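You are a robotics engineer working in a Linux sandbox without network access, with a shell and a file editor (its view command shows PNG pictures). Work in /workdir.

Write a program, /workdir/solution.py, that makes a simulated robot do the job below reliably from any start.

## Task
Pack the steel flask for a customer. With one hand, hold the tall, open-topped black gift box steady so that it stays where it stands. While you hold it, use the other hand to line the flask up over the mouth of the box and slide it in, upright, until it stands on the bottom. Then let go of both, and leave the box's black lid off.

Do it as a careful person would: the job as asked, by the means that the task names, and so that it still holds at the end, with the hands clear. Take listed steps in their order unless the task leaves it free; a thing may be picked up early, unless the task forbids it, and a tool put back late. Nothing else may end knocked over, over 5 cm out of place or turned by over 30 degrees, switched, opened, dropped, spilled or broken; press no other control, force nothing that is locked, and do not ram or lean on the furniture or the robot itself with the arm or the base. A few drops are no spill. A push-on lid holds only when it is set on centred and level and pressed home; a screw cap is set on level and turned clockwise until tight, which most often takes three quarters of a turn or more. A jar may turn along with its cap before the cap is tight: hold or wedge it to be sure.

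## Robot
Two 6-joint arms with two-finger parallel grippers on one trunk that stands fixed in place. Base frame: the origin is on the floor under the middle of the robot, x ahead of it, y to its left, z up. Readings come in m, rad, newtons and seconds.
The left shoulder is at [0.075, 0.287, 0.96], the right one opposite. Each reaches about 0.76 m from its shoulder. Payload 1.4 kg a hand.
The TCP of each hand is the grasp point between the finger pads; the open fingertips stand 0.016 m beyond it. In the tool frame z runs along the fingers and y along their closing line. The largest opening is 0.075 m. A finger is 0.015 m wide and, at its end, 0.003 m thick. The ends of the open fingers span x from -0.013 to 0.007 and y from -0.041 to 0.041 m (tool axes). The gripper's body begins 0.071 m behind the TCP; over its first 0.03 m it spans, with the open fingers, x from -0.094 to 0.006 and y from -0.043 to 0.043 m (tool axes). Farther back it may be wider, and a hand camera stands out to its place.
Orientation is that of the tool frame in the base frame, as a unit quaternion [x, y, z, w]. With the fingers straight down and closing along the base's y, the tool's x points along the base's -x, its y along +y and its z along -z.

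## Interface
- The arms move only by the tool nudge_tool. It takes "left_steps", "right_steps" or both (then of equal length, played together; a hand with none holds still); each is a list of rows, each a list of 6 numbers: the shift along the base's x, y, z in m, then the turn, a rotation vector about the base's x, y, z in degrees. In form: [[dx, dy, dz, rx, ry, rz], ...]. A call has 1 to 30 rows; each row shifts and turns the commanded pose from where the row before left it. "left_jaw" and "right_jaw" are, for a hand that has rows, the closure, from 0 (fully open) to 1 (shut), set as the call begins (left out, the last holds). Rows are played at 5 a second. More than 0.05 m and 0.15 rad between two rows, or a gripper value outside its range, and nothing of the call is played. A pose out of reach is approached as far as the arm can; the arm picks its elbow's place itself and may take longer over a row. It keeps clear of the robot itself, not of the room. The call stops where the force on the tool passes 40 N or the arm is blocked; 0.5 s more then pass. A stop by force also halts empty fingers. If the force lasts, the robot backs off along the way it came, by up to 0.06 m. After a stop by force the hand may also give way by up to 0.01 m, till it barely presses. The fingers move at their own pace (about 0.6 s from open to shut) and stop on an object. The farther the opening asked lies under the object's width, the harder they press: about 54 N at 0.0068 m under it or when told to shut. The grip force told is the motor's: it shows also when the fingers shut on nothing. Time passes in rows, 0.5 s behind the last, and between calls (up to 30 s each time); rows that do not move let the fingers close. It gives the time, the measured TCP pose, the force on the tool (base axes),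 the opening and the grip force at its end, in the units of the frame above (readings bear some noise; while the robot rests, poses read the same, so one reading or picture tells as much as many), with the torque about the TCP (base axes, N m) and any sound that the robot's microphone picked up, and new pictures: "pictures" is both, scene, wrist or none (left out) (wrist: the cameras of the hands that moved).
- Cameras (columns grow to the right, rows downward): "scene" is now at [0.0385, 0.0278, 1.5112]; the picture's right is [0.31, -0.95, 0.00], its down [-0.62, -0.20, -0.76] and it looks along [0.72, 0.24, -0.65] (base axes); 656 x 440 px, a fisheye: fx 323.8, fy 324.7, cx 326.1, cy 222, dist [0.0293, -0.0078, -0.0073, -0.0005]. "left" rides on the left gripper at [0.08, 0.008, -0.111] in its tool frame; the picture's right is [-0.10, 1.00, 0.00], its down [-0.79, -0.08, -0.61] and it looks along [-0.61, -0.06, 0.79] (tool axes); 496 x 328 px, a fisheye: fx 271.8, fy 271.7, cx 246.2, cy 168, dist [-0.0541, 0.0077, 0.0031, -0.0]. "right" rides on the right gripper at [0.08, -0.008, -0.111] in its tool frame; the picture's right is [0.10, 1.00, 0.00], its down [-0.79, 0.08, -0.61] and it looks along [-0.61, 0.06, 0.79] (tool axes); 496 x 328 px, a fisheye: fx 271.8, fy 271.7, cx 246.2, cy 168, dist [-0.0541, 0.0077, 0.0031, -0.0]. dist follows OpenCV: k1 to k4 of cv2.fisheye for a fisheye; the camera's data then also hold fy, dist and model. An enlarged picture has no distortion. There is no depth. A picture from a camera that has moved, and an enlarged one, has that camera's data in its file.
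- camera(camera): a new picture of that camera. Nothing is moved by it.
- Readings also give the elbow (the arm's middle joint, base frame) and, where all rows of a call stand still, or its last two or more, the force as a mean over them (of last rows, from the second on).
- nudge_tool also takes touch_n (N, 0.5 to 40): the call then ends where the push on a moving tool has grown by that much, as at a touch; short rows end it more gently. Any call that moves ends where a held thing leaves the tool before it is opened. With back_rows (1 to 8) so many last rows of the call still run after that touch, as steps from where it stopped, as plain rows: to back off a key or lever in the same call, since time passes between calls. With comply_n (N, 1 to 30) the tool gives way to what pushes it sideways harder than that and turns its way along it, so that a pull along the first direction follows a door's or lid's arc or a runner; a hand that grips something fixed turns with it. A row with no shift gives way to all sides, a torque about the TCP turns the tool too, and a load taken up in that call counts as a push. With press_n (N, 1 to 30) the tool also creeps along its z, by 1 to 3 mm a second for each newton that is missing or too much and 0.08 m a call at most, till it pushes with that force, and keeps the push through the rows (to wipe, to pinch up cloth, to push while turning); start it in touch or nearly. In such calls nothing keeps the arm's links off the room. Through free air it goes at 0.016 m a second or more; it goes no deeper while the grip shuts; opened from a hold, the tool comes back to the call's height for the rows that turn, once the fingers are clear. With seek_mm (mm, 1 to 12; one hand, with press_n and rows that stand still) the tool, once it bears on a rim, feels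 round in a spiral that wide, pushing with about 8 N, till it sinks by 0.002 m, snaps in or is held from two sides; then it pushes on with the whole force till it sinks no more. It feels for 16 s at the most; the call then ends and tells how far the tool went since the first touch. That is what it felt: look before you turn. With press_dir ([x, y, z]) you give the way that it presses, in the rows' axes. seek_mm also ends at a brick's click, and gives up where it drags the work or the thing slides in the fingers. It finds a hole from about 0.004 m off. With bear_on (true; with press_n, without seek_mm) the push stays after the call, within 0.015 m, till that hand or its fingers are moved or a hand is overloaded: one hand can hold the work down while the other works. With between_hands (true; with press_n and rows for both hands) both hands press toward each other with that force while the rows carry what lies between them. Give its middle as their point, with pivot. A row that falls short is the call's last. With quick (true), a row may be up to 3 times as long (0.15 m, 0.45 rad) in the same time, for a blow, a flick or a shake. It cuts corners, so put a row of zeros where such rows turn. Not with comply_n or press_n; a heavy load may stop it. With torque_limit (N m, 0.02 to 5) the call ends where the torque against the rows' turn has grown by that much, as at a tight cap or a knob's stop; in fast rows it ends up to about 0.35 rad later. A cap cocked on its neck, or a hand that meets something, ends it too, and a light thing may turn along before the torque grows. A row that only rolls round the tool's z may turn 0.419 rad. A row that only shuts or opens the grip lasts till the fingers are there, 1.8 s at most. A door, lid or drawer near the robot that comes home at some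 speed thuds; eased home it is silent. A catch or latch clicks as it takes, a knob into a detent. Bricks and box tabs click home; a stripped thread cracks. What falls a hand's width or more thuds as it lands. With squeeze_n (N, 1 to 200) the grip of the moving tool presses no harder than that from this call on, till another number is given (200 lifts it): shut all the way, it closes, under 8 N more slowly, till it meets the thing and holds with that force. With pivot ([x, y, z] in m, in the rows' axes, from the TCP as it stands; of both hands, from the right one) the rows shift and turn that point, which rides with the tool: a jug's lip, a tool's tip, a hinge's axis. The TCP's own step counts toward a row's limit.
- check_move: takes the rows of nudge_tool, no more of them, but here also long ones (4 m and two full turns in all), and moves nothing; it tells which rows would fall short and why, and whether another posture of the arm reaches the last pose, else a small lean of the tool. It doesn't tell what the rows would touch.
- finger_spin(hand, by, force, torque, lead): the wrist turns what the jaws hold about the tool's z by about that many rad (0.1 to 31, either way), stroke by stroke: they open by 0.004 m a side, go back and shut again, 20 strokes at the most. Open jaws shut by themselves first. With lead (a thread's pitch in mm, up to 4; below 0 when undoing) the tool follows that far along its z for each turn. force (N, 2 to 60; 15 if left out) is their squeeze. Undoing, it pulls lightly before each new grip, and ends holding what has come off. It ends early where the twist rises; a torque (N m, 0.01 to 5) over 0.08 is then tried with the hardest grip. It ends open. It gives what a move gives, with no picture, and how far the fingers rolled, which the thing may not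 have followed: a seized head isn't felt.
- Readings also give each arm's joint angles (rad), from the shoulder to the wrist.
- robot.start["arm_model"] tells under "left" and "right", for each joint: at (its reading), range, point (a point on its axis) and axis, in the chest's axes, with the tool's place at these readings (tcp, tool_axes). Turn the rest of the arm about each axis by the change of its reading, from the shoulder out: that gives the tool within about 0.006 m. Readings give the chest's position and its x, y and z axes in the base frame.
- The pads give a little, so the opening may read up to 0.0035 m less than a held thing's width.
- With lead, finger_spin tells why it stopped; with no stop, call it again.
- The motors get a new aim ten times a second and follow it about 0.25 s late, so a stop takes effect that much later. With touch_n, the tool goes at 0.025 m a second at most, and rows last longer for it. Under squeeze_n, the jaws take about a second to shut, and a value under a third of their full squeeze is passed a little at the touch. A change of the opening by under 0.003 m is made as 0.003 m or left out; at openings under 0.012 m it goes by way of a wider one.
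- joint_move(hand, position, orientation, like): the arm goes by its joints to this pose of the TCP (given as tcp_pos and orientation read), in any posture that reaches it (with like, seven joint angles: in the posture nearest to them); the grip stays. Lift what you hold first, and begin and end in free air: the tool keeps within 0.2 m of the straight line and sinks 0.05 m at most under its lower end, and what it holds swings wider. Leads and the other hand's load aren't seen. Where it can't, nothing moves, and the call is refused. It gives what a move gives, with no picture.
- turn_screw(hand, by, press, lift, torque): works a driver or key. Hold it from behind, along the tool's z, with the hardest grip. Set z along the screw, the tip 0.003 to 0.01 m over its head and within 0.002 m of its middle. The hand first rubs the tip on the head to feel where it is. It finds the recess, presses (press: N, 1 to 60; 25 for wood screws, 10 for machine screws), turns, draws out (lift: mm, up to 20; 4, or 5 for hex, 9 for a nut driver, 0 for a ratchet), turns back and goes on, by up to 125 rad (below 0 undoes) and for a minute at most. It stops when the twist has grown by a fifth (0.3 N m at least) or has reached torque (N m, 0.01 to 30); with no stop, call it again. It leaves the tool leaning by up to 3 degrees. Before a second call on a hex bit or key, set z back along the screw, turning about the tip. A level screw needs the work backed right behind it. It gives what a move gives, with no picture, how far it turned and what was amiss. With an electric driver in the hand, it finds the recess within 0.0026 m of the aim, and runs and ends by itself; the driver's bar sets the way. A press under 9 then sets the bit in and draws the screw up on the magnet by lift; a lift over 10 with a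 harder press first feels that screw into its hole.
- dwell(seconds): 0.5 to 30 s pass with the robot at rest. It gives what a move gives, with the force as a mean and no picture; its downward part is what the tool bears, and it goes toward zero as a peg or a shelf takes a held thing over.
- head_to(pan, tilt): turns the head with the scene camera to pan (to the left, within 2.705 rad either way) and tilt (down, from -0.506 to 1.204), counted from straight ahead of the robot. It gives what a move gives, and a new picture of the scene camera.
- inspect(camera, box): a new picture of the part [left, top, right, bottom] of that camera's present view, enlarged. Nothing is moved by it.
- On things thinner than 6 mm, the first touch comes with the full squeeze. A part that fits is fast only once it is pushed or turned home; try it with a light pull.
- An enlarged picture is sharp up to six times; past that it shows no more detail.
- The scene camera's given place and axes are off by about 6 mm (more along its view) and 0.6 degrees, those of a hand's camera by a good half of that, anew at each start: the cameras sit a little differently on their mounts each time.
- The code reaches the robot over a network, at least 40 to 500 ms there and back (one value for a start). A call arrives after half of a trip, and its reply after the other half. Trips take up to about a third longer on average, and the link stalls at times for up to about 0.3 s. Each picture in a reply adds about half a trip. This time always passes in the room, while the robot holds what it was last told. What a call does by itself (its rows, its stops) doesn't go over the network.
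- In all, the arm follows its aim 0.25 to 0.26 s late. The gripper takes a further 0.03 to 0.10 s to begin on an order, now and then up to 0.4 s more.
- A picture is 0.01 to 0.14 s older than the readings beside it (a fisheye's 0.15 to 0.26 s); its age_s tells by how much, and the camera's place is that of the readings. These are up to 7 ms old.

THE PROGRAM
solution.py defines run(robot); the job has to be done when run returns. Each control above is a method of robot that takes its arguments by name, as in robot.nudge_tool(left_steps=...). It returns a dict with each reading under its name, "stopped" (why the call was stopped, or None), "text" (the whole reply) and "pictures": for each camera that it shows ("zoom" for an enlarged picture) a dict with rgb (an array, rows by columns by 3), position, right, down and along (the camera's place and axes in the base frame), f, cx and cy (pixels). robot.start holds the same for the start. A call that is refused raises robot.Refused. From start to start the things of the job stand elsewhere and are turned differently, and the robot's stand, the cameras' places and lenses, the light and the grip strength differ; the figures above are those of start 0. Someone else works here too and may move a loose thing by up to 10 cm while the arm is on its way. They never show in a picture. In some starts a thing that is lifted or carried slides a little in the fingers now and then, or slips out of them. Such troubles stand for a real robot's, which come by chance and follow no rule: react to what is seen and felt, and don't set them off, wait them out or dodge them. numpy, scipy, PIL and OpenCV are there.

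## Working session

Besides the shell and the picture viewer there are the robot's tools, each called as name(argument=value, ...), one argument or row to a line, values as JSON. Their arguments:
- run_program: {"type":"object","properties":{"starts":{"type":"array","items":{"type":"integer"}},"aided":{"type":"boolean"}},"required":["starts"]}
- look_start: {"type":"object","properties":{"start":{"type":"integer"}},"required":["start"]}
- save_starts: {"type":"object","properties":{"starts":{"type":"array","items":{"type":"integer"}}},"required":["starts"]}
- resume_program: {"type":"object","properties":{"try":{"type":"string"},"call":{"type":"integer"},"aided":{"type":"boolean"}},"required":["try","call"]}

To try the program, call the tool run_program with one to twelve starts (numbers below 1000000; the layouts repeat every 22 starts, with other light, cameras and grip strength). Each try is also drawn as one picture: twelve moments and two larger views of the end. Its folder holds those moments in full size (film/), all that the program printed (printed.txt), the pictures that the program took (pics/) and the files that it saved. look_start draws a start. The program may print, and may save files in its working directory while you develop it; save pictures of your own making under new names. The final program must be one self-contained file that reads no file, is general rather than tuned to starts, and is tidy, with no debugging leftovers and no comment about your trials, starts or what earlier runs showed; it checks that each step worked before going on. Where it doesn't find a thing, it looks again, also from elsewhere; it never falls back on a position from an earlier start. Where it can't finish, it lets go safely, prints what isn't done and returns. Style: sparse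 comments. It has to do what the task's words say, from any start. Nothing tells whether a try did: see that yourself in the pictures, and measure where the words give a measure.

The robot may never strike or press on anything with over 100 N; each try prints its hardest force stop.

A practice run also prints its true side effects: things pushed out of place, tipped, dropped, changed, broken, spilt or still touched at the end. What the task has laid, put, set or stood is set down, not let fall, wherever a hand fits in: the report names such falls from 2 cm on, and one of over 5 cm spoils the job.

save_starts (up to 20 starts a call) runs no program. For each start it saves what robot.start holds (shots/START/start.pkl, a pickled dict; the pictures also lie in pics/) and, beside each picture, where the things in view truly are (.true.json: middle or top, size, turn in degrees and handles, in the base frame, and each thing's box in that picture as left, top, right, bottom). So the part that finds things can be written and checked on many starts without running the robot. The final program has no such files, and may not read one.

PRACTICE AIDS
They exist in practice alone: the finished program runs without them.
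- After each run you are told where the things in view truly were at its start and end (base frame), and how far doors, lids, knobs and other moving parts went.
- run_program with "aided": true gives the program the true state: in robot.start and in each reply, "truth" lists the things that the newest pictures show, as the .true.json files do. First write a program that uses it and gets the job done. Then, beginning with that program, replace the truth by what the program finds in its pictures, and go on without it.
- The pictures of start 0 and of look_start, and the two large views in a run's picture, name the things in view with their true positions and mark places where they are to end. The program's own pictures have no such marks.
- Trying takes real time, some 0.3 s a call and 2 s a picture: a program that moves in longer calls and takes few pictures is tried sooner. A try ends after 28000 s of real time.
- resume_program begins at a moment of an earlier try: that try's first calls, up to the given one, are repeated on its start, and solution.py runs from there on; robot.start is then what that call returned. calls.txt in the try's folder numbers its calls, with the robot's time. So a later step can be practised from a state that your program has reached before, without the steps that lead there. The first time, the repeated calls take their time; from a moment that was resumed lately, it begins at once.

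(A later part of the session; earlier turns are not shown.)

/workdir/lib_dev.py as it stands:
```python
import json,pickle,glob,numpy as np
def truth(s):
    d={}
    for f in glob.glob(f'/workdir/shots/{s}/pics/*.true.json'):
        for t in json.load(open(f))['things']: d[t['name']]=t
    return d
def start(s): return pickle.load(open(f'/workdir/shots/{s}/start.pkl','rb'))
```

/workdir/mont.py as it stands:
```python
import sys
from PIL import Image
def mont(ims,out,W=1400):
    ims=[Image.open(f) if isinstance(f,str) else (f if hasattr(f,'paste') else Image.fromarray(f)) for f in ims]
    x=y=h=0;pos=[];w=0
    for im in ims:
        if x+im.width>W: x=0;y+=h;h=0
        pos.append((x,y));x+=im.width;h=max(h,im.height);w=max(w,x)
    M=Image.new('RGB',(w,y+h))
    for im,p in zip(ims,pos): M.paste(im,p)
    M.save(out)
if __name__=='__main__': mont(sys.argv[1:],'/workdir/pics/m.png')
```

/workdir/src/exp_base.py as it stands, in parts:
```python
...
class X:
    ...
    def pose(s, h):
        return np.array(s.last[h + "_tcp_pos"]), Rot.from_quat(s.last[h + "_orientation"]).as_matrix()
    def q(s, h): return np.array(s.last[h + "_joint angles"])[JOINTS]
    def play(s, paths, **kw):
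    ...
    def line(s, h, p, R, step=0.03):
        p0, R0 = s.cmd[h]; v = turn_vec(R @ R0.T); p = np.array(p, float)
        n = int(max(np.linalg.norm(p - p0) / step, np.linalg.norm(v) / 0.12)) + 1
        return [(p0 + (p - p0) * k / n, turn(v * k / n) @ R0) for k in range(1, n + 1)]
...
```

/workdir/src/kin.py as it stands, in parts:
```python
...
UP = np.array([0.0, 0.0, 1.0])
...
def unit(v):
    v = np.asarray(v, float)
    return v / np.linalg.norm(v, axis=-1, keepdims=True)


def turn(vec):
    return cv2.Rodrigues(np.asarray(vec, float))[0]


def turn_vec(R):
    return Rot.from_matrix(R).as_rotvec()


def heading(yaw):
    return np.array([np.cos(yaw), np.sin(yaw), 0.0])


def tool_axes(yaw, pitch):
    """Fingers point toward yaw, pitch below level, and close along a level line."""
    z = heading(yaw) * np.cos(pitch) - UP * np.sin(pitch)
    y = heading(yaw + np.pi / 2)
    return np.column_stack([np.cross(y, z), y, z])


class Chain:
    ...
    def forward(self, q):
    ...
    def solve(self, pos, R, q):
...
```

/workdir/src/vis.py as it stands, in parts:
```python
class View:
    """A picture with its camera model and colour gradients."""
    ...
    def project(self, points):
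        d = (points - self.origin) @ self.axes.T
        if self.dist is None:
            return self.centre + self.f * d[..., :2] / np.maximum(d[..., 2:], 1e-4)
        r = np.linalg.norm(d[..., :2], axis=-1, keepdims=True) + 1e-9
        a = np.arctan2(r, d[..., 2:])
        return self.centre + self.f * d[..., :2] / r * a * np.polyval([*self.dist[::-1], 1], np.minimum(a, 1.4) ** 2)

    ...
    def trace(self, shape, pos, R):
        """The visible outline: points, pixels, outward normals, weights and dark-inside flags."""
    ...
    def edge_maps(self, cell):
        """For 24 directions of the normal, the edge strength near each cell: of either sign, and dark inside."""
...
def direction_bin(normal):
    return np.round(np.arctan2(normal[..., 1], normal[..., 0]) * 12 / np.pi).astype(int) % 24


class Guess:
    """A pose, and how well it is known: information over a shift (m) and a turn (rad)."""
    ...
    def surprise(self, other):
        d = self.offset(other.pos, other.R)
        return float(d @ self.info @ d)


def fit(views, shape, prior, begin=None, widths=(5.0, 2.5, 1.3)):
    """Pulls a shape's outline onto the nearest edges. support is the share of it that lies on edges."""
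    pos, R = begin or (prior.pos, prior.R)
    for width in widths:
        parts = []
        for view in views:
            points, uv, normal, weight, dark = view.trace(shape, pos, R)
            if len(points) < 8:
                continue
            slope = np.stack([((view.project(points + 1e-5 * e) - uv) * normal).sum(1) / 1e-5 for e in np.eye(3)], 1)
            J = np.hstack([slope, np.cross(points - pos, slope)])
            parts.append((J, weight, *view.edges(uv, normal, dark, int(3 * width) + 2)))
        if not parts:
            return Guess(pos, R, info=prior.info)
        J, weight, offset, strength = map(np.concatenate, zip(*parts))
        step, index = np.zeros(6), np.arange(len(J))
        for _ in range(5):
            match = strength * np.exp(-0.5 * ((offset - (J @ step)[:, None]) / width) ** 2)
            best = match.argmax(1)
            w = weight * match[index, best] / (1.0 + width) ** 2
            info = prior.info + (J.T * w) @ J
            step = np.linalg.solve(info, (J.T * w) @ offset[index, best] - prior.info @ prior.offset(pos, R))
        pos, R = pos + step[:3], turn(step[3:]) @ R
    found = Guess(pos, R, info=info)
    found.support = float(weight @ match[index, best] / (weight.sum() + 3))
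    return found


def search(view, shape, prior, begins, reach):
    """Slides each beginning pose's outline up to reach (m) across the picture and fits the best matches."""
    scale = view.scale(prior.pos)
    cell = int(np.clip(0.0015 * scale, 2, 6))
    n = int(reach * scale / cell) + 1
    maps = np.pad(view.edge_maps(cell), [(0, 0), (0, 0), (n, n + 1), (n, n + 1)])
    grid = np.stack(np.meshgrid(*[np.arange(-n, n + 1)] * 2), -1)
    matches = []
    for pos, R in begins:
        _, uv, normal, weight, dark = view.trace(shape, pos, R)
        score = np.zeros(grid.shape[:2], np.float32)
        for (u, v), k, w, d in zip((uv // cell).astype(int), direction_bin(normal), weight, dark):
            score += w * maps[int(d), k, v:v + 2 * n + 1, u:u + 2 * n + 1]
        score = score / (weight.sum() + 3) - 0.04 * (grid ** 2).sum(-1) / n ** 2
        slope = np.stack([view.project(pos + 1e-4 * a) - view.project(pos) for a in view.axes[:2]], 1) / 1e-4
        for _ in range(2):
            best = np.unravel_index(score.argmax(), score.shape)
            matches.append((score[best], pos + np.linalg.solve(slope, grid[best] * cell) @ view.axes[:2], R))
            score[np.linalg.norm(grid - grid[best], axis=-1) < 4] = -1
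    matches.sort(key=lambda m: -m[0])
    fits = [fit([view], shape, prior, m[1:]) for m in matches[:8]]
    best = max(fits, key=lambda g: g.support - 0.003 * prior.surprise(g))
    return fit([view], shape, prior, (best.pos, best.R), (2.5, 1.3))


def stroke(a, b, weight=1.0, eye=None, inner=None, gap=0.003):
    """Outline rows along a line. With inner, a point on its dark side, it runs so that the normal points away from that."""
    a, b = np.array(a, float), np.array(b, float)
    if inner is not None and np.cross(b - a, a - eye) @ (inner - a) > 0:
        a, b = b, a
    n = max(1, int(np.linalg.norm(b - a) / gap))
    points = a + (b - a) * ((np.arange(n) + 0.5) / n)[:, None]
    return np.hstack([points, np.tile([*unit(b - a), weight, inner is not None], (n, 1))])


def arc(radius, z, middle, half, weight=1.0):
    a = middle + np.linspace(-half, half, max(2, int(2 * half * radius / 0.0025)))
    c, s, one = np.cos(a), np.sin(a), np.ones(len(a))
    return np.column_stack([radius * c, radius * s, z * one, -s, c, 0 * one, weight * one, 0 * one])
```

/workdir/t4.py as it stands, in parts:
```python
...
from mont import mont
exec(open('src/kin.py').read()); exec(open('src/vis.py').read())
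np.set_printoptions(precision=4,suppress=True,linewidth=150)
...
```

View /workdir/pics/m.png

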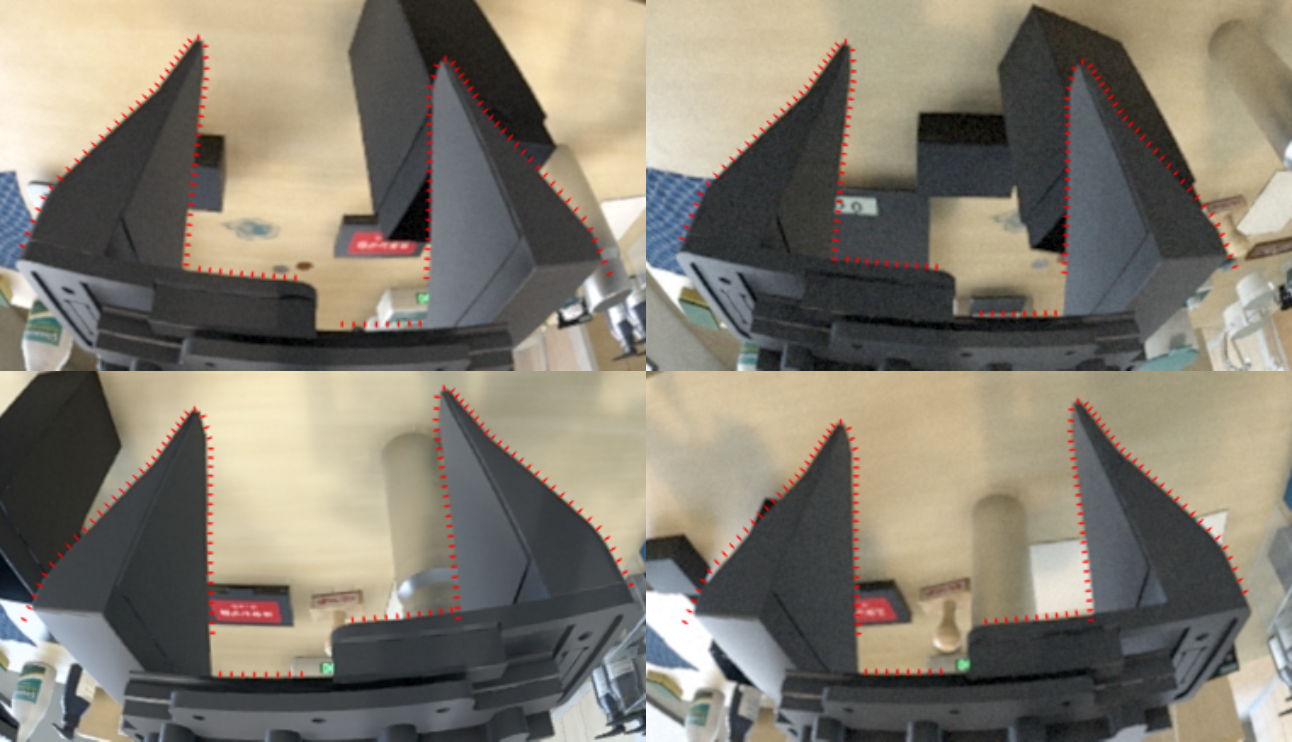

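```bash
cd /workdir
cat > src/rec.py <<'E'


import pickle as _pickle
LOG = []
def note(kind, **kw):
    LOG.append((kind, kw, None))
class _Rec:
    def __init__(s, r):
        s._r = r; s.start = r.start; s.Refused = r.Refused
        LOG.clear(); LOG.append(('start', {}, s._slim(r.start)))
    def _slim(s, rep):
        rep = dict(rep)
        rep['pictures'] = {k: {a: b for a, b in v.items() if a != 'rgb'} for k, v in (rep.get('pictures') or {}).items()}
        return rep
    def __getattr__(s, n):
        f = getattr(s._r, n)
        def g(**kw):
            rep = f(**kw); LOG.append((n, kw, s._slim(rep))); return rep
        return g
_run = run
def run(robot):
    try:
        _run(_Rec(robot))
    finally:
        _pickle.dump(LOG, open('log.pkl', 'wb'))
E
cat > src/exp2.py <<'E'

def run(robot):
    import io, contextlib
    with contextlib.redirect_stdout(io.StringIO()):
        x = X(robot); D = np.radians
        x.play({h: x.line(h, x.cmd[h][0] + [0, 0, 0.1], tool_axes(0, D(55))) for h in x.ch})
        x.play({'left': x.line('left', [0.40, 0.42, 1.16], tool_axes(D(20), D(10))), 'right': x.line('right', [0.37, -0.48, 1.16], tool_axes(D(-30), D(10)))}, pictures='wrist')
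        robot.head_to(pan=0, tilt=0.95)
        for b in ([120,110,350,340],[300,110,530,340],[120,110,530,340]): robot.inspect(camera='scene', box=b)
        if abs(robot.start['head pan, tilt'][0]) > 0.19: return
        for tgt in ({'left': ([0.48, -0.03, 1.19], tool_axes(D(-40), D(15))), 'right': ([0.45, -0.3, 1.12], tool_axes(D(40), D(20)))},):
            x.play({h: x.line(h, *t) for h, t in tgt.items()})
            qc = {h: x.ch[h].solve(*x.cmd[h], x.q(h)) for h in x.ch}
            for sg in [0] + [1] * 10 + [-1] * 16 + [1] * 10:
                for h in qc: qc[h] = qc[h] + sg * np.array([0.003, 0.004, -0.004, 0.008, 0.008, 0.008])
                x.play({h: [x.ch[h].forward(qc[h])[:2]] for h in qc})
                note('q', **{h: (qc[h], x.q(h), x.ch[h].solve(*x.pose(h), x.q(h))) for h in qc})
E
cat src/kin.py src/exp_base.py src/exp2.py src/rec.py > solution.py
```

```text
(no output)
```

run_program(
  starts=[0,1,3,6,11,13,15,21],
)

```text
start 0: the program ran to its end; ended at 7 s after 6 calls; force stops 0; side effects: none; picture: runs/005_start0/film.png
truly, at the start (base frame, m): tall gift box middle [0.619, -0.17, 0.891], turned -99.0 degrees; steel flask middle [0.429, 0.184, 0.896], turned -168.0 degrees; tall gift box inside top [0.619, -0.17, 0.805], turned -99.0 degrees; black box lid middle [0.546, -0.275, 0.825], turned -97.0 degrees
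truly, at the end (base frame, m): tall gift box middle [0.619, -0.17, 0.891], turned -99.0 degrees; steel flask middle [0.429, 0.184, 0.896], turned -168.0 degrees; tall gift box inside top [0.619, -0.17, 0.805], turned -99.0 degrees; glass pen middle [0.592, 0.48, 0.832], turned -97.0 degrees; pen box middle [0.592, 0.48, 0.821], turned -97.0 degrees; pen box lid middle [0.592, 0.48, 0.814], turned -97.0 degrees; glass pen middle [0.601, 0.525, 0.832], turned -97.0 degrees; pen box middle [0.599, 0.525, 0.821], turned -97.0 degrees; parcel scale tare button middle [0.604, -0.454, 0.822], slid to -0.0 (shut 0.0, open 0.002); pen box lid middle [0.599, 0.525, 0.814], turned -97.0 degrees; glass pen middle [0.605, 0.57, 0.832], turned -97.0 degrees; black box lid middle [0.546, -0.275, 0.825], turned -97.0 degrees; pen box middle [0.607, 0.569, 0.821], turned -97.0 degrees; pen box lid middle [0.607, 0.569, 0.814], turned -97.0 degrees; nib guard middle [0.674, 0.516, 0.835], turned -97.0 degrees; ink bottle cap middle [0.781, 0.482, 0.95], turned -87.0 degrees
truly, parts that move: parcel scale tare button slides from 0 (shut) to 2 (open) mm: -0 at the start, -0 to -0 on the way, -0 at the end

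start 1: the program ran to its end; ended at 48 s after 44 calls; force stops 0; side effects: none; picture: runs/005_start1/film.png
truly, at the start (base frame, m): tall gift box middle [0.566, 0.037, 0.89], turned 52.0 degrees; steel flask middle [0.523, 0.228, 0.895], turned -114.0 degrees; tall gift box inside top [0.566, 0.037, 0.804], turned 52.0 degrees; black box lid middle [0.592, -0.159, 0.823], turned -84.0 degrees; souvenir stamp middle [0.667, 0.185, 0.841], turned -74.0 degrees; writing board middle [0.664, 0.306, 0.803], turned -88.0 degrees; ink pad lid middle [0.68, 0.076, 0.817], turned to -0.0 degrees (shut 0.0, open 120.0)
truly, at the end (base frame, m): tall gift box middle [0.566, 0.037, 0.89], turned 52.0 degrees; steel flask middle [0.523, 0.228, 0.895], turned -114.0 degrees; tall gift box inside top [0.566, 0.037, 0.804], turned 52.0 degrees; black box lid middle [0.592, -0.159, 0.823], turned -84.0 degrees; parcel scale tare button middle [0.689, -0.32, 0.821], slid to -0.0 (shut 0.0, open 0.002); ink pad lid middle [0.68, 0.076, 0.817], turned to -0.0 degrees (shut 0.0, open 120.0); ink pad middle [0.683, 0.076, 0.808], turned -84.0 degrees; parcel scale middle [0.768, -0.257, 0.811], turned -84.0 degrees; souvenir stamp middle [0.667, 0.185, 0.841], turned -74.0 degrees
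truly, parts that move: ink pad lid turns from 0 (shut) to 120 (open) degrees: -0 at the start, -0 to -0 on the way, -0 at the end; parcel scale tare button slides from 0 (shut) to 2 (open) mm: -0 at the start, -0 to -0 on the way, -0 at the end

start 3: the program ran to its end; ended at 52 s after 44 calls; force stops 0; side effects: none; picture: runs/005_start3/film.png
truly, at the start (base frame, m): tall gift box middle [0.5, -0.054, 0.883], turned -18.0 degrees; steel flask middle [0.452, 0.195, 0.888], turned 144.0 degrees; tall gift box inside top [0.5, -0.054, 0.797], turned -18.0 degrees; souvenir stamp middle [0.684, 0.172, 0.834], turned -77.0 degrees
truly, at the end (base frame, m): tall gift box middle [0.5, -0.054, 0.883], turned -18.0 degrees; steel flask middle [0.452, 0.195, 0.888], turned 144.0 degrees; tall gift box inside top [0.5, -0.054, 0.797], turned -18.0 degrees; black box lid middle [0.594, -0.169, 0.816], turned -87.0 degrees; parcel scale tare button middle [0.683, -0.334, 0.814], slid to -0.0 (shut 0.0, open 0.002); ink pad lid middle [0.693, 0.062, 0.81], turned to -0.0 degrees (shut 0.0, open 120.0); parcel scale middle [0.765, -0.274, 0.804], turned -87.0 degrees; ink pad middle [0.696, 0.062, 0.801], turned -87.0 degrees
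truly, parts that move: parcel scale tare button slides from 0 (shut) to 2 (open) mm: -0 at the start, -0 to -0 on the way, -0 at the end; ink pad lid turns from 0 (shut) to 120 (open) degrees: -0 at the start, -0 to -0 on the way, -0 at the end

start 6: the program ran to its end; ended at 8 s after 6 calls; force stops 0; side effects: none; picture: runs/005_start6/film.png
truly, at the start (base frame, m): tall gift box middle [0.503, -0.049, 0.887], turned 80.0 degrees; steel flask middle [0.475, 0.052, 0.892], turned -72.0 degrees; tall gift box inside top [0.503, -0.049, 0.801], turned 80.0 degrees; black box lid middle [0.639, -0.235, 0.821], turned -95.0 degrees
truly, at the end (base frame, m): tall gift box middle [0.503, -0.049, 0.887], turned 80.0 degrees; steel flask middle [0.475, 0.052, 0.892], turned -72.0 degrees

start 11: the program ran to its end; ended at 7 s after 6 calls; force stops 0; side effects: none; picture: runs/005_start11/film.png
truly, at the start (base frame, m): tall gift box middle [0.451, -0.044, 0.883], turned 0.0 degrees; steel flask middle [0.568, 0.065, 0.888], turned -85.0 degrees; black box lid middle [0.537, -0.28, 0.816], turned -91.0 degrees; ink pad lid middle [0.653, -0.058, 0.81], turned to -0.0 degrees (shut 0.0, open 120.0); ink pad middle [0.656, -0.058, 0.801], turned -91.0 degrees; souvenir stamp middle [0.653, 0.052, 0.834], turned -81.0 degrees
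truly, at the end (base frame, m): tall gift box middle [0.451, -0.044, 0.883], turned 0.0 degrees; steel flask middle [0.568, 0.065, 0.888], turned -85.0 degrees; glass pen middle [0.509, 0.476, 0.824], turned -91.0 degrees; pen box middle [0.509, 0.476, 0.812], turned -91.0 degrees; glass pen middle [0.513, 0.521, 0.824], turned -91.0 degrees; ink bottle cap middle [0.696, 0.497, 0.941], turned -81.0 degrees; price card middle [0.693, 0.591, 0.997], turned -94.0 degrees; pen box lid middle [0.509, 0.476, 0.805], turned -91.0 degrees; pen box middle [0.511, 0.521, 0.812], turned -91.0 degrees; card holder middle [0.695, 0.59, 0.987], turned -94.0 degrees; ink bottle cap middle [0.689, 0.558, 0.941], turned -63.0 degrees; glass pen middle [0.513, 0.566, 0.824], turned -91.0 degrees; pen box lid middle [0.511, 0.521, 0.805], turned -91.0 degrees; nib guard middle [0.586, 0.52, 0.827], turned -91.0 degrees; pen box middle [0.515, 0.566, 0.812], turned -91.0 degrees; price card middle [0.632, 0.584, 0.879], turned -91.0 degrees
truly, parts that move: ink pad lid turns from 0 (shut) to 120 (open) degrees: -0 at the start, -0 to -0 on the way, -0 at the end

start 13: the program ran to its end; ended at 7 s after 6 calls; force stops 0; side effects: none; picture: runs/005_start13/film.png
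truly, at the start (base frame, m): tall gift box middle [0.494, -0.066, 0.881], turned 64.0 degrees; steel flask middle [0.335, 0.12, 0.886], turned 36.0 degrees; black box lid middle [0.508, -0.255, 0.814], turned -90.0 degrees; souvenir stamp middle [0.62, 0.079, 0.832], turned -80.0 degrees; writing board middle [0.631, 0.199, 0.794], turned -94.0 degrees; ink pad lid middle [0.622, -0.031, 0.808], turned to -0.0 degrees (shut 0.0, open 120.0); ink pad middle [0.625, -0.031, 0.799], turned -90.0 degrees; writing board middle [0.638, 0.344, 0.794], turned -87.0 degrees; parcel scale tare button middle [0.585, -0.426, 0.812], slid to -0.0 (shut 0.0, open 0.002)
truly, at the end (base frame, m): tall gift box middle [0.494, -0.066, 0.881], turned 64.0 degrees; steel flask middle [0.335, 0.12, 0.886], turned 36.0 degrees; ink bottle cap middle [0.659, 0.524, 0.939], turned -80.0 degrees; glass pen middle [0.472, 0.501, 0.822], turned -90.0 degrees; price card middle [0.655, 0.618, 0.995], turned -93.0 degrees; pen box middle [0.472, 0.501, 0.81], turned -90.0 degrees; glass pen middle [0.476, 0.547, 0.822], turned -90.0 degrees; ink bottle cap middle [0.651, 0.585, 0.939], turned -62.0 degrees; card holder middle [0.657, 0.618, 0.985], turned -93.0 degrees; pen box lid middle [0.472, 0.501, 0.803], turned -90.0 degrees; pen box middle [0.474, 0.547, 0.81], turned -90.0 degrees; ink bottle middle [0.659, 0.524, 0.909], turned -80.0 degrees; nib guard middle [0.549, 0.546, 0.825], turned -90.0 degrees; pen box lid middle [0.474, 0.547, 0.803], turned -90.0 degrees; glass pen middle [0.475, 0.592, 0.822], turned -90.0 degrees; price card middle [0.594, 0.611, 0.877], turned -90.0 degrees
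truly, parts that move: ink pad lid turns from 0 (shut) to 120 (open) degrees: -0 at the start, -0 to -0 on the way, -0 at the end; parcel scale tare button slides from 0 (shut) to 2 (open) mm: -0 at the start, -0 to -0 on the way, -0 at the end

start 15: the program ran to its end; ended at 7 s after 6 calls; force stops 0; side effects: none; picture: runs/005_start15/film.png
truly, at the start (base frame, m): tall gift box middle [0.336, -0.153, 0.885], turned -7.0 degrees; steel flask middle [0.43, 0.125, 0.89], turned 1.0 degrees; black box lid middle [0.488, -0.284, 0.818], turned -97.0 degrees; ink pad lid middle [0.626, -0.073, 0.812], turned to -0.0 degrees (shut 0.0, open 120.0); ink pad middle [0.629, -0.074, 0.803], turned -97.0 degrees; parcel scale middle [0.638, -0.417, 0.806], turned -97.0 degrees; souvenir stamp middle [0.637, 0.036, 0.836], turned -87.0 degrees; coin middle [0.703, -0.168, 0.798], turned -97.0 degrees; coin middle [0.711, -0.199, 0.798], turned -97.0 degrees
truly, at the end (base frame, m): tall gift box middle [0.336, -0.153, 0.885], turned -7.0 degrees; steel flask middle [0.43, 0.125, 0.89], turned 1.0 degrees; parcel scale tare button middle [0.546, -0.462, 0.816], slid to -0.0 (shut 0.0, open 0.002); glass pen middle [0.535, 0.472, 0.826], turned -97.0 degrees; pen box middle [0.535, 0.472, 0.814], turned -97.0 degrees; black box lid middle [0.488, -0.284, 0.818], turned -97.0 degrees; glass pen middle [0.544, 0.517, 0.826], turned -97.0 degrees; pen box lid middle [0.535, 0.472, 0.807], turned -97.0 degrees; pen box middle [0.542, 0.517, 0.814], turned -97.0 degrees; ink bottle cap middle [0.724, 0.474, 0.943], turned -87.0 degrees; price card middle [0.73, 0.568, 0.999], turned -100.0 degrees; pen box lid middle [0.542, 0.517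, 0.807], turned -97.0 degrees; glass pen middle [0.549, 0.561, 0.826], turned -97.0 degrees; card holder middle [0.732, 0.567, 0.989], turned -100.0 degrees; ink bottle cap middle [0.722, 0.535, 0.943], turned -69.0 degrees; pen box middle [0.551, 0.561, 0.814], turned -97.0 degrees
truly, parts that move: ink pad lid turns from 0 (shut) to 120 (open) degrees: -0 at the start, -0 to -0 on the way, -0 at the end; parcel scale tare button slides from 0 (shut) to 2 (open) mm: -0 at the start, -0 to -0 on the way, -0 at the end

start 21: the program ran to its end; ended at 40 s after 44 calls; force stops 0; side effects: none; picture: runs/005_start21/film.png
truly, at the start (base frame, m): tall gift box middle [0.55, 0.072, 0.89], turned -137.0 degrees; steel flask middle [0.453, 0.305, 0.895], turned 109.0 degrees; tall gift box inside top [0.55, 0.072, 0.804], turned -137.0 degrees; souvenir stamp middle [0.653, 0.165, 0.841], turned -75.0 degrees; writing board middle [0.651, 0.286, 0.803], turned -89.0 degrees; black box lid middle [0.574, -0.179, 0.824], turned -85.0 degrees; pen box middle [0.462, 0.57, 0.819], turned -85.0 degrees; glass pen middle [0.462, 0.57, 0.831], turned -85.0 degrees; pen box lid middle [0.462, 0.57, 0.813], turned -85.0 degrees; writing board middle [0.643, 0.43, 0.803], turned -82.0 degrees; ink pad lid middle [0.665, 0.056, 0.817], turned to -0.0 degrees (shut 0.0, open 120.0); ink pad middle [0.668, 0.056, 0.808], turned -85.0 degrees; pen box middle [0.459, 0.615, 0.819], turned -85.0 degrees
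truly, at the end (base frame, m): tall gift box middle [0.55, 0.072, 0.89], turned -137.0 degrees; steel flask middle [0.453, 0.305, 0.895], turned 109.0 degrees; tall gift box inside top [0.55, 0.072, 0.804], turned -137.0 degrees; black box lid middle [0.574, -0.179, 0.824], turned -85.0 degrees; parcel scale tare button middle [0.669, -0.341, 0.821], slid to -0.0 (shut 0.0, open 0.002); ink pad lid middle [0.665, 0.056, 0.817], turned to -0.0 degrees (shut 0.0, open 120.0); ink pad middle [0.668, 0.056, 0.808], turned -85.0 degrees; parcel scale middle [0.749, -0.278, 0.811], turned -85.0 degrees; souvenir stamp middle [0.653, 0.165, 0.841], turned -75.0 degrees
truly, parts that move: ink pad lid turns from 0 (shut) to 120 (open) degrees: -0 at the start, -0 to -0 on the way, -0 at the end; parcel scale tare button slides from 0 (shut) to 2 (open) mm: -0 at the start, -0 to -0 on the way, -0 at the end
```

```bash
cd /workdir; cat > t7.py <<'E'
import pickle,numpy as np,cv2
im=np.full((3*2*150,6*200,3),255,np.uint8)
for r,s in enumerate((1,3,21)):
    L=[k for n,k,_ in pickle.load(open(f'runs/005_start{s}/log.pkl','rb')) if n=='q']
    for hi,h in enumerate(('left','right')):
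        qc=np.array([l[h][0] for l in L]); q=np.array([l[h][1] for l in L]); qi=np.array([l[h][2] for l in L])
        print(s,h,np.round(1000*(qi-q).mean(0),1),np.round(1000*(qi-q).std(0),1),'lag+',np.round(1000*(qc-q)[-3:].mean(0)),'lag-',np.round(1000*(qc-q)[23:27].mean(0)))
        for j in range(6):
            for a,col in ((qc,(0,0,0)),(q,(0,0,255)),(qi,(255,0,0))):
                pts=np.stack([j*200+5*np.arange(len(a)),(2*r+hi)*150+75-(a[:,j]-qc[:,j].mean())*[2000,1500,1500,900,900,900][j]],1).astype(np.int32)
                cv2.polylines(im,[pts],False,col,1,cv2.LINE_AA)
cv2.imwrite('pics/m.png',im)
E
python3 t7.py
```

```text
1 left [ 0.4  0.7 -1.4  1.  -0.   0.3] [0.7 0.9 1.6 1.5 1.3 0.8] lag+ [6. 8. 2. 1. 7. 7.] lag- [ -2. -10.  -0.  -5.  -1.  -3.]
1 right [-0.6 -0.5  0.4  0.1 -0.3 -0.1] [0.9 0.9 1.5 1.9 1.3 1.3] lag+ [  2.   9. -14.  14.   7.   1.] lag- [ -8.  -8.   7.  -3. -10. -12.]
3 left [-0.4 -0.1 -0.3 -0.2 -0.5 -0.3] [0.8 1.  1.7 1.8 1.6 0.8] lag+ [  4.  13. -10.   7.   7.   8.] lag- [ -2. -15.  12. -13.  -2.  -5.]
3 right [ 0.5  0.1 -0.4 -0.8  0.2  0.6] [0.7 1.1 1.4 1.8 1.2 1.6] lag+ [ 1.  5. -5.  6.  8.  6.] lag- [ -7.  -8.   6.  -5. -11.  -7.]
21 left [-0.3  0.1  0.3 -0.2 -0.4 -0.2] [0.8 1.  1.8 1.9 1.5 1.1] lag+ [  8.  13. -12.  10.  13.   9.] lag- [ -2. -11.   1.  -6.  -2.  -0.]
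21 right [ 0.  -0.7  1.2 -1.1  0.3  0.4] [0.7 1.1 1.7 2.2 1.1 1.3] lag+ [  1.  10. -14.  16.   5.   1.] lag- [ -6.  -8.   5.  -0. -10. -10.]
```

View /workdir/pics/m.png

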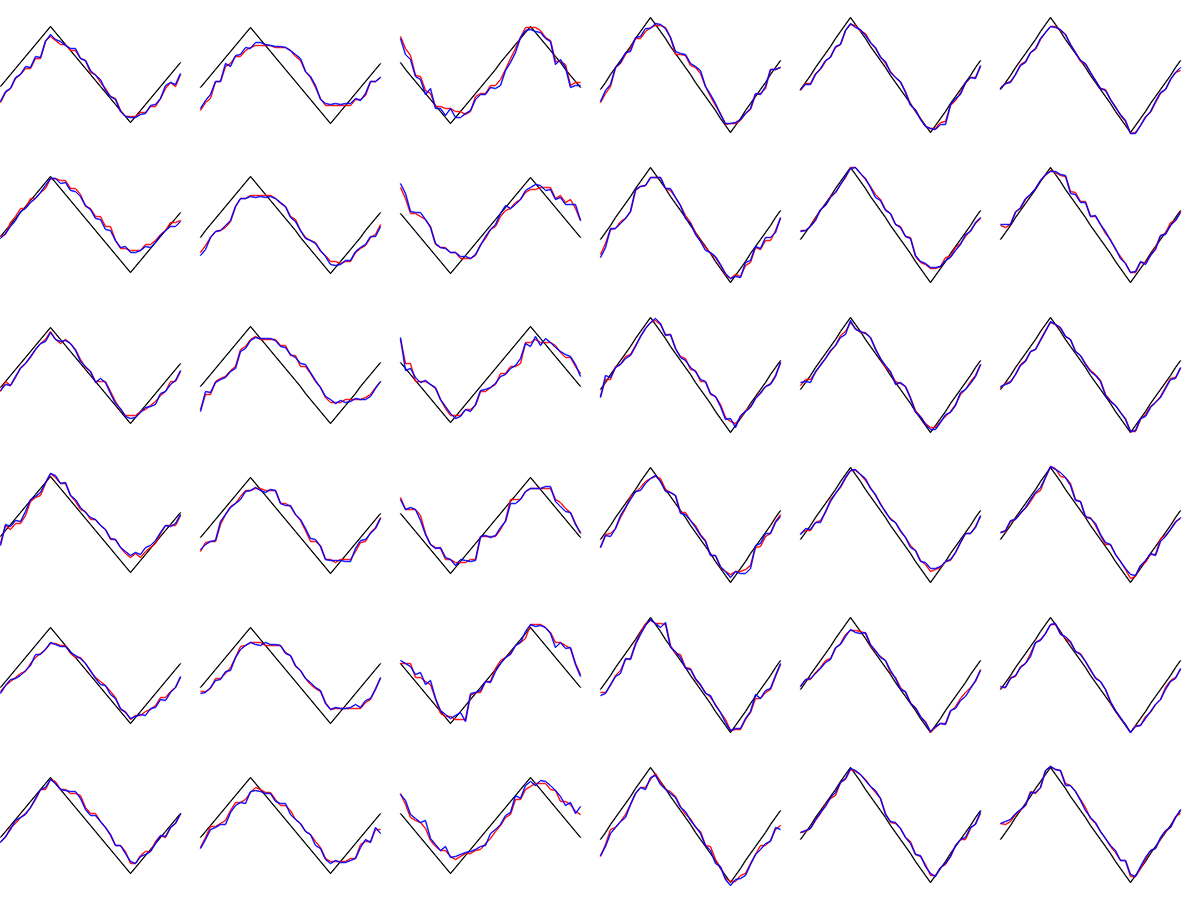

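```bash
cd /workdir; python3 - <<'E'
s=open('src/vis.py').read()
a=s.index('def search('); b=s.index('def stroke(')
new='''def slide(view, shape, begins, reach, ways, least=0):
    """Slides the outline of each beginning pose up to reach (m) along two ways. Gives the matches, best first."""
    scale = view.scale(begins[len(begins) // 2][0])
    cell = int(np.clip(0.0015 * scale, 2, 6))
    n = int(reach * scale / cell) + 1
    maps = np.pad(view.edge_maps(cell), [(0, 0), (0, 0), (n, n + 1), (n, n + 1)])
    windows = np.lib.stride_tricks.sliding_window_view(maps, (2 * n + 1, 2 * n + 1), (2, 3))
    grid = np.stack(np.meshgrid(*[np.arange(-n, n + 1)] * 2), -1)
    matches = []
    for pos, R in begins:
        points, uv, normal, weight, dark = view.trace(shape, pos, R)
        if len(uv) < 8:
            continue
        u, v = (uv // cell).astype(int).T
        score = np.tensordot(weight.astype(np.float32), windows[dark.astype(int), direction_bin(normal), v, u], 1)
        score = score / max(least, weight.sum() + 3) - 0.02 * (grid ** 2).sum(-1) / n ** 2
        slope = np.stack([(view.project(points + 1e-4 * way) - uv).mean(0) for way in ways], 1) / 1e-4
        for _ in range(2):
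            best = np.unravel_index(score.argmax(), score.shape)
            matches.append((score[best], pos + np.linalg.solve(slope, grid[best] * cell) @ ways, R))
            score[np.abs(grid - grid[best]).max(-1) < 4] = -1
    return [m[1:] for m in sorted(matches, key=lambda m: -m[0])]


def search(view, shape, prior, reach, depths=(0,), rolls=(0,), spins=(0,)):
    """Finds a shape near its expected pose."""
    ray = unit(prior.pos - view.origin)
    level = unit(ray * [1, 1, 0])
    begins = [(prior.pos + ray * d, turn(level * a) @ turn(UP * b) @ prior.R) for d in depths for a in rolls for b in spins]
    matches = slide(view, shape, begins, reach, view.axes[:2])
    fits = [fit([view], shape, prior, m) for m in matches[:7] + [None]]
    best = max(fits, key=lambda g: g.support - 0.003 * prior.surprise(g))
    return fit([view], shape, prior, (best.pos, best.R), (2.5, 1.3))


def scan(view, shape, height, turns):
    """Places all over the counter where the shape may stand, best first."""
    begins = [(np.array([x, y, height]), R) for x in np.arange(0.27, 0.73, 0.055) for y in np.arange(-0.42, 0.48, 0.055) for R in turns]
    picked = []
    for pos, R in slide(view, shape, begins, 0.032, np.eye(3)[:2], 120):
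        if sum(np.linalg.norm(pos - p) < 0.04 for p, _ in picked) < 3:
            picked.append((pos, R))
        if len(picked) == 18:
            break
    fits = [fit([view], shape, Guess(pos, R, (0.02, 0.02, 0.012), 0.008, 0.2), widths=(3.0, 1.5, 0.9)) for pos, R in picked]
    return sorted(fits, key=lambda g: -g.support)


'''
open('src/vis.py','w').write(s[:a]+new+s[b:])
E
cat > src/shapes.py <<'E'


BOX_HALF, NECK_HALF = np.array([0.0425, 0.032]), np.array([0.040, 0.0295])
BOX_HEIGHT, NECK_HEIGHT, BOX_FLOOR = 0.176, 0.019, 0.002
FLASK_RADIUS, CAP_RADIUS = 0.026, 0.023
FLASK_HEIGHT, CAP_HEIGHT, SHOULDER_DEPTH = 0.186, 0.036, 0.048
CAP_FILLET, FOOT_FILLET = 0.002, 0.002
OPEN = 0.075


def rounded_rim(eye, radius, z, fillet, side, middle, half):
    rows = arc(radius - fillet, z - side * fillet, middle, half)
    out = unit(np.cross(rows[:, 3:6], eye - rows[:, :3]))
    rows[:, :3] += fillet * out * np.sign(out[:, 2:]) * side
    return rows


def flask_outline(eye):
    """The flask as seen from eye. Its origin is the middle of the cap's top."""
    far, toward = max(np.hypot(*eye[:2]), 0.03), np.arctan2(eye[1], eye[0])
    rows = [rounded_rim(eye, CAP_RADIUS, 0, CAP_FILLET, 1, toward + np.pi * (eye[2] > 0), 1.3),
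            rounded_rim(eye, FLASK_RADIUS, -FLASK_HEIGHT, FOOT_FILLET, -1, toward + np.pi * (eye[2] < -FLASK_HEIGHT), 1.4),
            arc(CAP_RADIUS - 0.0005, -CAP_HEIGHT, toward, 1.2)]
    for radius, top, bottom in ((CAP_RADIUS, 0.003, CAP_HEIGHT - 0.001), (FLASK_RADIUS, SHOULDER_DEPTH + 0.002, FLASK_HEIGHT - 0.003)):
        for side in (1, -1):
            limb = radius * heading(toward + side * np.arccos(radius / far))
            rows.append(stroke(limb - UP * top, limb - UP * bottom))
    return np.vstack(rows)


def box_outline(eye):
    """The box as seen from eye. Its origin is the middle of the mouth, its x the long way."""
    front = [eye[0] > BOX_HALF[0], eye[1] > BOX_HALF[1], eye[0] < -BOX_HALF[0], eye[1] < -BOX_HALF[1]]
    signs = np.array([[1, -1, 0], [1, 1, 0], [-1, 1, 0], [-1, -1, 0]])
    neck, body = signs * [*NECK_HALF, 0], signs * [*BOX_HALF, 0]
    step, foot, inner = UP * NECK_HEIGHT, UP * BOX_HEIGHT, UP * -0.05
    lines = []
    for i in range(4):
        j = (i + 1) % 4
        if front[i] != front[i - 1]:
            lines += [(neck[i], neck[i] - step), (body[i] - step, body[i] - foot)]
        if front[i] != (eye[2] > 0):
            lines.append((neck[i], neck[j]))
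        if front[i]:
            lines.append((body[i] - foot, body[j] - foot))
    return np.vstack([stroke(a, b, 1.0, eye, inner) for a, b in lines])


def finger_corners(opening, side):
    corners = [(-41.5, 0, -36), (-6.3, 0, 15.5), (6.5, 0, 15.2), (6.5, 2.6, 15.2), (8.7, 6.1, -14.1), (13.7, 17.7, -55.8)]
    return (np.array(corners) / 1000 + [0, opening / 2, 0]) * [1, side, 1]


def open_hand_outline(eye, mirror):
    """The open fingers and the rails between them, in the tool frame."""
    rows = []
    for side in (1, -1):
        corners, inner = finger_corners(OPEN, side), np.array([0.012, side * 0.0395, -0.05])
        rows += [stroke(a, b, 1.0, eye, inner) for a, b in zip(corners, corners[1:])]
    for x, side in ((0.008, mirror), (-0.0123, -mirror)):
        rows.append(stroke((x, side * 0.005, -0.064), (x, side * 0.024, -0.064), 1.5, eye, np.array([-0.03, 0, -0.08])))
    return np.vstack(rows)
E
cat > dev.py <<'E'
from lib_dev import *
from mont import mont
import time,os,sys
from PIL import Image
for f in ('kin','vis','shapes'): exec(open(f'/workdir/src/{f}.py').read())
np.set_printoptions(precision=3,suppress=True,linewidth=170)
def load(run,n,cam='zoom'):
    c=json.load(open(f'{run}/pics/{n:03d}_{cam}.json')); c['rgb']=np.array(Image.open(f'{run}/pics/{n:03d}_{cam}.png').convert('RGB')); return c
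def draw(view,shape,g,im=None,col=(255,0,0)):
    im=(255*(view.rgb/255.)**0.75).astype(np.uint8) if im is None else im
    _,uv,n,w,d=view.trace(shape,g.pos,g.R)
    for p,q in zip(uv,n):
        cv2.circle(im,tuple((p*16).astype(int).tolist()),10,col,-1,cv2.LINE_AA,4)
    return im
E
cat > t8.py <<'E'
from dev import *
ims=[]
for s in [0, 1, 3, 6, 11, 13, 15, 21]:
    T=truth(s); v=View(load(f'runs/005_start{s}',6)); im=None
    for nm,shape,h,turns in (('steel flask',flask_outline,0.186,[np.eye(3)]),('tall gift box',box_outline,0.176,[turn(UP*a) for a in np.arange(8)*np.pi/8])):
        t0=time.time(); F=scan(v,shape,0.8+h,turns); P=np.array(T[nm]['centre'])+UP*h/2
        oth=[g.support for g in F if np.linalg.norm(g.pos-P)>0.04]
        print(s,nm,1000*(F[0].pos-P),round((np.degrees(turn_vec(F[0].R))[2]-T[nm]['yaw']+90)%180-90,1),round(F[0].support,2),'other',round(max(oth),2),round(time.time()-t0,1))
        im=draw(v,shape,F[0],im)
    ims.append(im)
mont(ims[:4],'pics/m.png')
E
python3 t8.py
```

```text
0 steel flask [ 179.039 -369.478    5.417] -12.1 0.35 other 0.35 0.6
0 tall gift box [ 3.392  2.644 -0.42 ] 0.3 0.76 other 0.55 1.5
1 steel flask [  48.451 -216.436    4.33 ] -66.0 0.31 other 0.31 0.6
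1 tall gift box [ 4.911  1.592 -3.21 ] -0.4 0.84 other 0.42 1.3
3 steel flask [4.99  5.342 3.367] 36.5 0.44 other 0.32 0.5
3 tall gift box [8.319 3.642 5.612] 0.1 0.84 other 0.39 1.3
6 steel flask [-152.401   20.696    0.003] 72.0 0.66 other 0.66 0.5
6 tall gift box [ 9.087 -0.123  6.512] 0.0 0.82 other 0.68 1.3
11 steel flask [12.929  0.435 -2.122] 84.9 0.4 other 0.33 0.5
11 tall gift box [ 20.304   0.943 -12.566] -1.2 0.78 other 0.49 1.4
13 steel flask [ 171.291 -258.88     8.618] -36.0 0.33 other 0.33 0.6
13 tall gift box [ 8.497  3.893 -4.23 ] 0.4 0.81 other 0.35 1.5
15 steel flask [-159.956 -264.177   12.419] -1.0 0.3 other 0.3 0.5
15 tall gift box [ 6.059 -9.247 -6.992] 0.4 0.74 other 0.39 1.4
21 steel flask [ 0.777  2.17  -7.508] 71.0 0.52 other 0.37 0.5
21 tall gift box [ 2.655  2.198 -8.717] -0.5 0.81 other 0.35 1.4
```

View /workdir/pics/m.png

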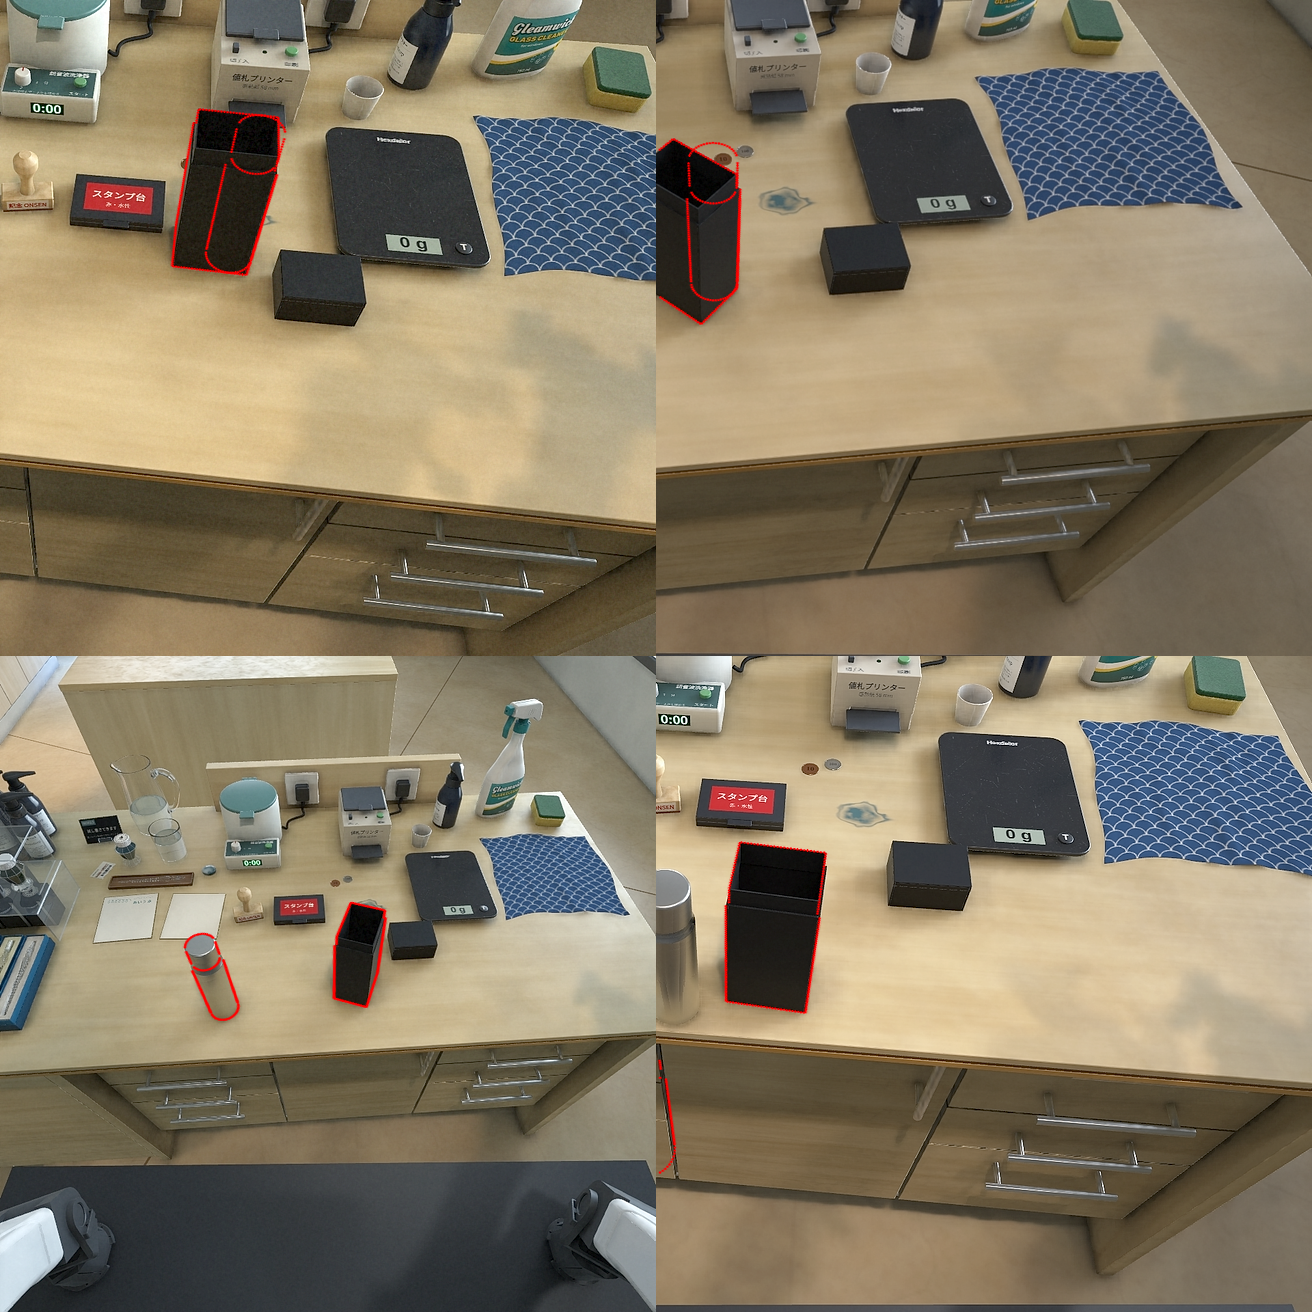

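```bash
cd /workdir; ls runs/005_start0/pics/*.png runs/005_start3/pics/*.png | xargs -n1 basename | tr '\n' ' '; head -8 runs/005_start0/calls.txt | cut -c1-150;  head -8 runs/005_start3/calls.txt | cut -c1-150
sed -i 's/^def fit(views, shape, prior, begin=None, widths=(5.0, 2.5, 1.3)):/def fit(views, shape, prior, begin=None, widths=(5.0, 2.5, 1.3), least=0):/; s/found.support = float(weight @ match\[index, best\] \/ (weight.sum() + 3))/found.support = float(weight @ match[index, best] \/ max(least, weight.sum() + 3))/; s/widths=(3.0, 1.5, 0.9)) for/widths=(3.0, 1.5, 0.9), least=120) for/' src/vis.py
cat > t8.py <<'E'
from dev import *
ims=[]
for s in [0, 1, 3, 6, 11, 13, 15, 21]:
    run=f'runs/005_start{s}'; ns=sorted(int(os.path.basename(f)[:3]) for f in glob.glob(run+'/pics/*zoom.png'))
    T=truth(s); V=[View(load(run,n)) for n in ns[:2]]; im=None
    for nm,shape,h,turns in (('steel flask',flask_outline,0.186,[np.eye(3)]),('tall gift box',box_outline,0.176,[turn(UP*a) for a in np.arange(8)*np.pi/8])):
        t0=time.time(); F=sorted(sum([scan(v,shape,0.8+h,turns) for v in V],[]),key=lambda g:-g.support); P=np.array(T[nm]['centre'])+UP*h/2
        oth=[g for g in F if np.linalg.norm(g.pos-P)>0.04]
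        print(s,nm,1000*(F[0].pos-P),round((np.degrees(turn_vec(F[0].R))[2]-T[nm]['yaw']+90)%180-90,1),round(F[0].support,2),'other',round(oth[0].support,2),oth[0].pos,round(time.time()-t0,1))
E
python3 t8.py
```

```text
000_left.png 000_right.png 000_scene.png 002_left.png 002_right.png 004_scene.png 005_zoom.png 006_zoom.png 007_zoom.png 000_left.png 000_right.png 000_scene.png 002_left.png 002_right.png 003_scene.png 004_zoom.png 005_zoom.png 006_zoom.png 1 1.9 s nudge_tool
2 5.1 s nudge_tool
3 6.5 s head_to
4 6.6 s inspect
5 6.7 s inspect
6 6.8 s inspect
1 1.9 s nudge_tool
2 4.8 s nudge_tool
3 6.5 s head_to
4 7.0 s inspect
5 7.5 s inspect
6 8.0 s inspect
7 12.2 s nudge_tool
8 13.3 s nudge_tool
0 steel flask [-0.255  4.411  3.167] -12.0 0.46 other 0.35 [ 0.608 -0.185  0.994] 1.3
0 tall gift box [ 3.392  2.644 -0.42 ] 0.3 0.76 other 0.45 [ 0.264 -0.018  0.978] 3.0
1 steel flask [ 6.884  1.875 -2.502] -65.6 0.39 other 0.38 [ 0.598 -0.041  0.982] 1.4
1 tall gift box [ 4.911  1.592 -3.21 ] -0.4 0.84 other 0.34 [0.525 0.078 0.977] 2.7
3 steel flask [0.162 3.005 9.189] 35.4 0.42 other 0.37 [ 0.492 -0.034  0.991] 1.0
3 tall gift box [6.79  3.534 7.056] 0.2 0.84 other 0.44 [ 0.444 -0.039  0.976] 2.8
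6 steel flask [4.903 0.123 8.262] 72.0 0.52 other 0.39 [0.305 0.071 0.984] 1.1
6 tall gift box [ 9.087 -0.123  6.512] 0.0 0.82 other 0.44 [ 0.551 -0.038  0.978] 2.6
11 steel flask [ 7.839 -0.144  1.633] 85.1 0.48 other 0.45 [ 0.443 -0.037  0.988] 1.1
11 tall gift box [ 18.7    -0.129 -10.998] -1.0 0.75 other 0.48 [ 0.509 -0.055  0.977] 2.7
13 steel flask [ 3.111  4.187 -0.739] -35.6 0.41 other 0.39 [ 0.494 -0.037  0.994] 1.2
13 tall gift box [ 6.102  3.528 -1.481] 0.5 0.81 other 0.39 [ 0.745 -0.032  0.976] 2.9
15 steel flask [-1.672 -9.408 -0.794] -1.5 0.39 other 0.3 [ 0.27  -0.139  0.995] 0.9
15 tall gift box [ 6.059 -9.247 -6.992] 0.4 0.74 other 0.47 [ 0.236 -0.03   0.98 ] 2.4
21 steel flask [-2.792 -0.717 -2.773] 71.2 0.44 other 0.41 [0.541 0.048 0.994] 1.0
21 tall gift box [ 2.044  1.689 -8.072] -0.4 0.83 other 0.35 [ 0.257 -0.417  0.975] 2.8
```

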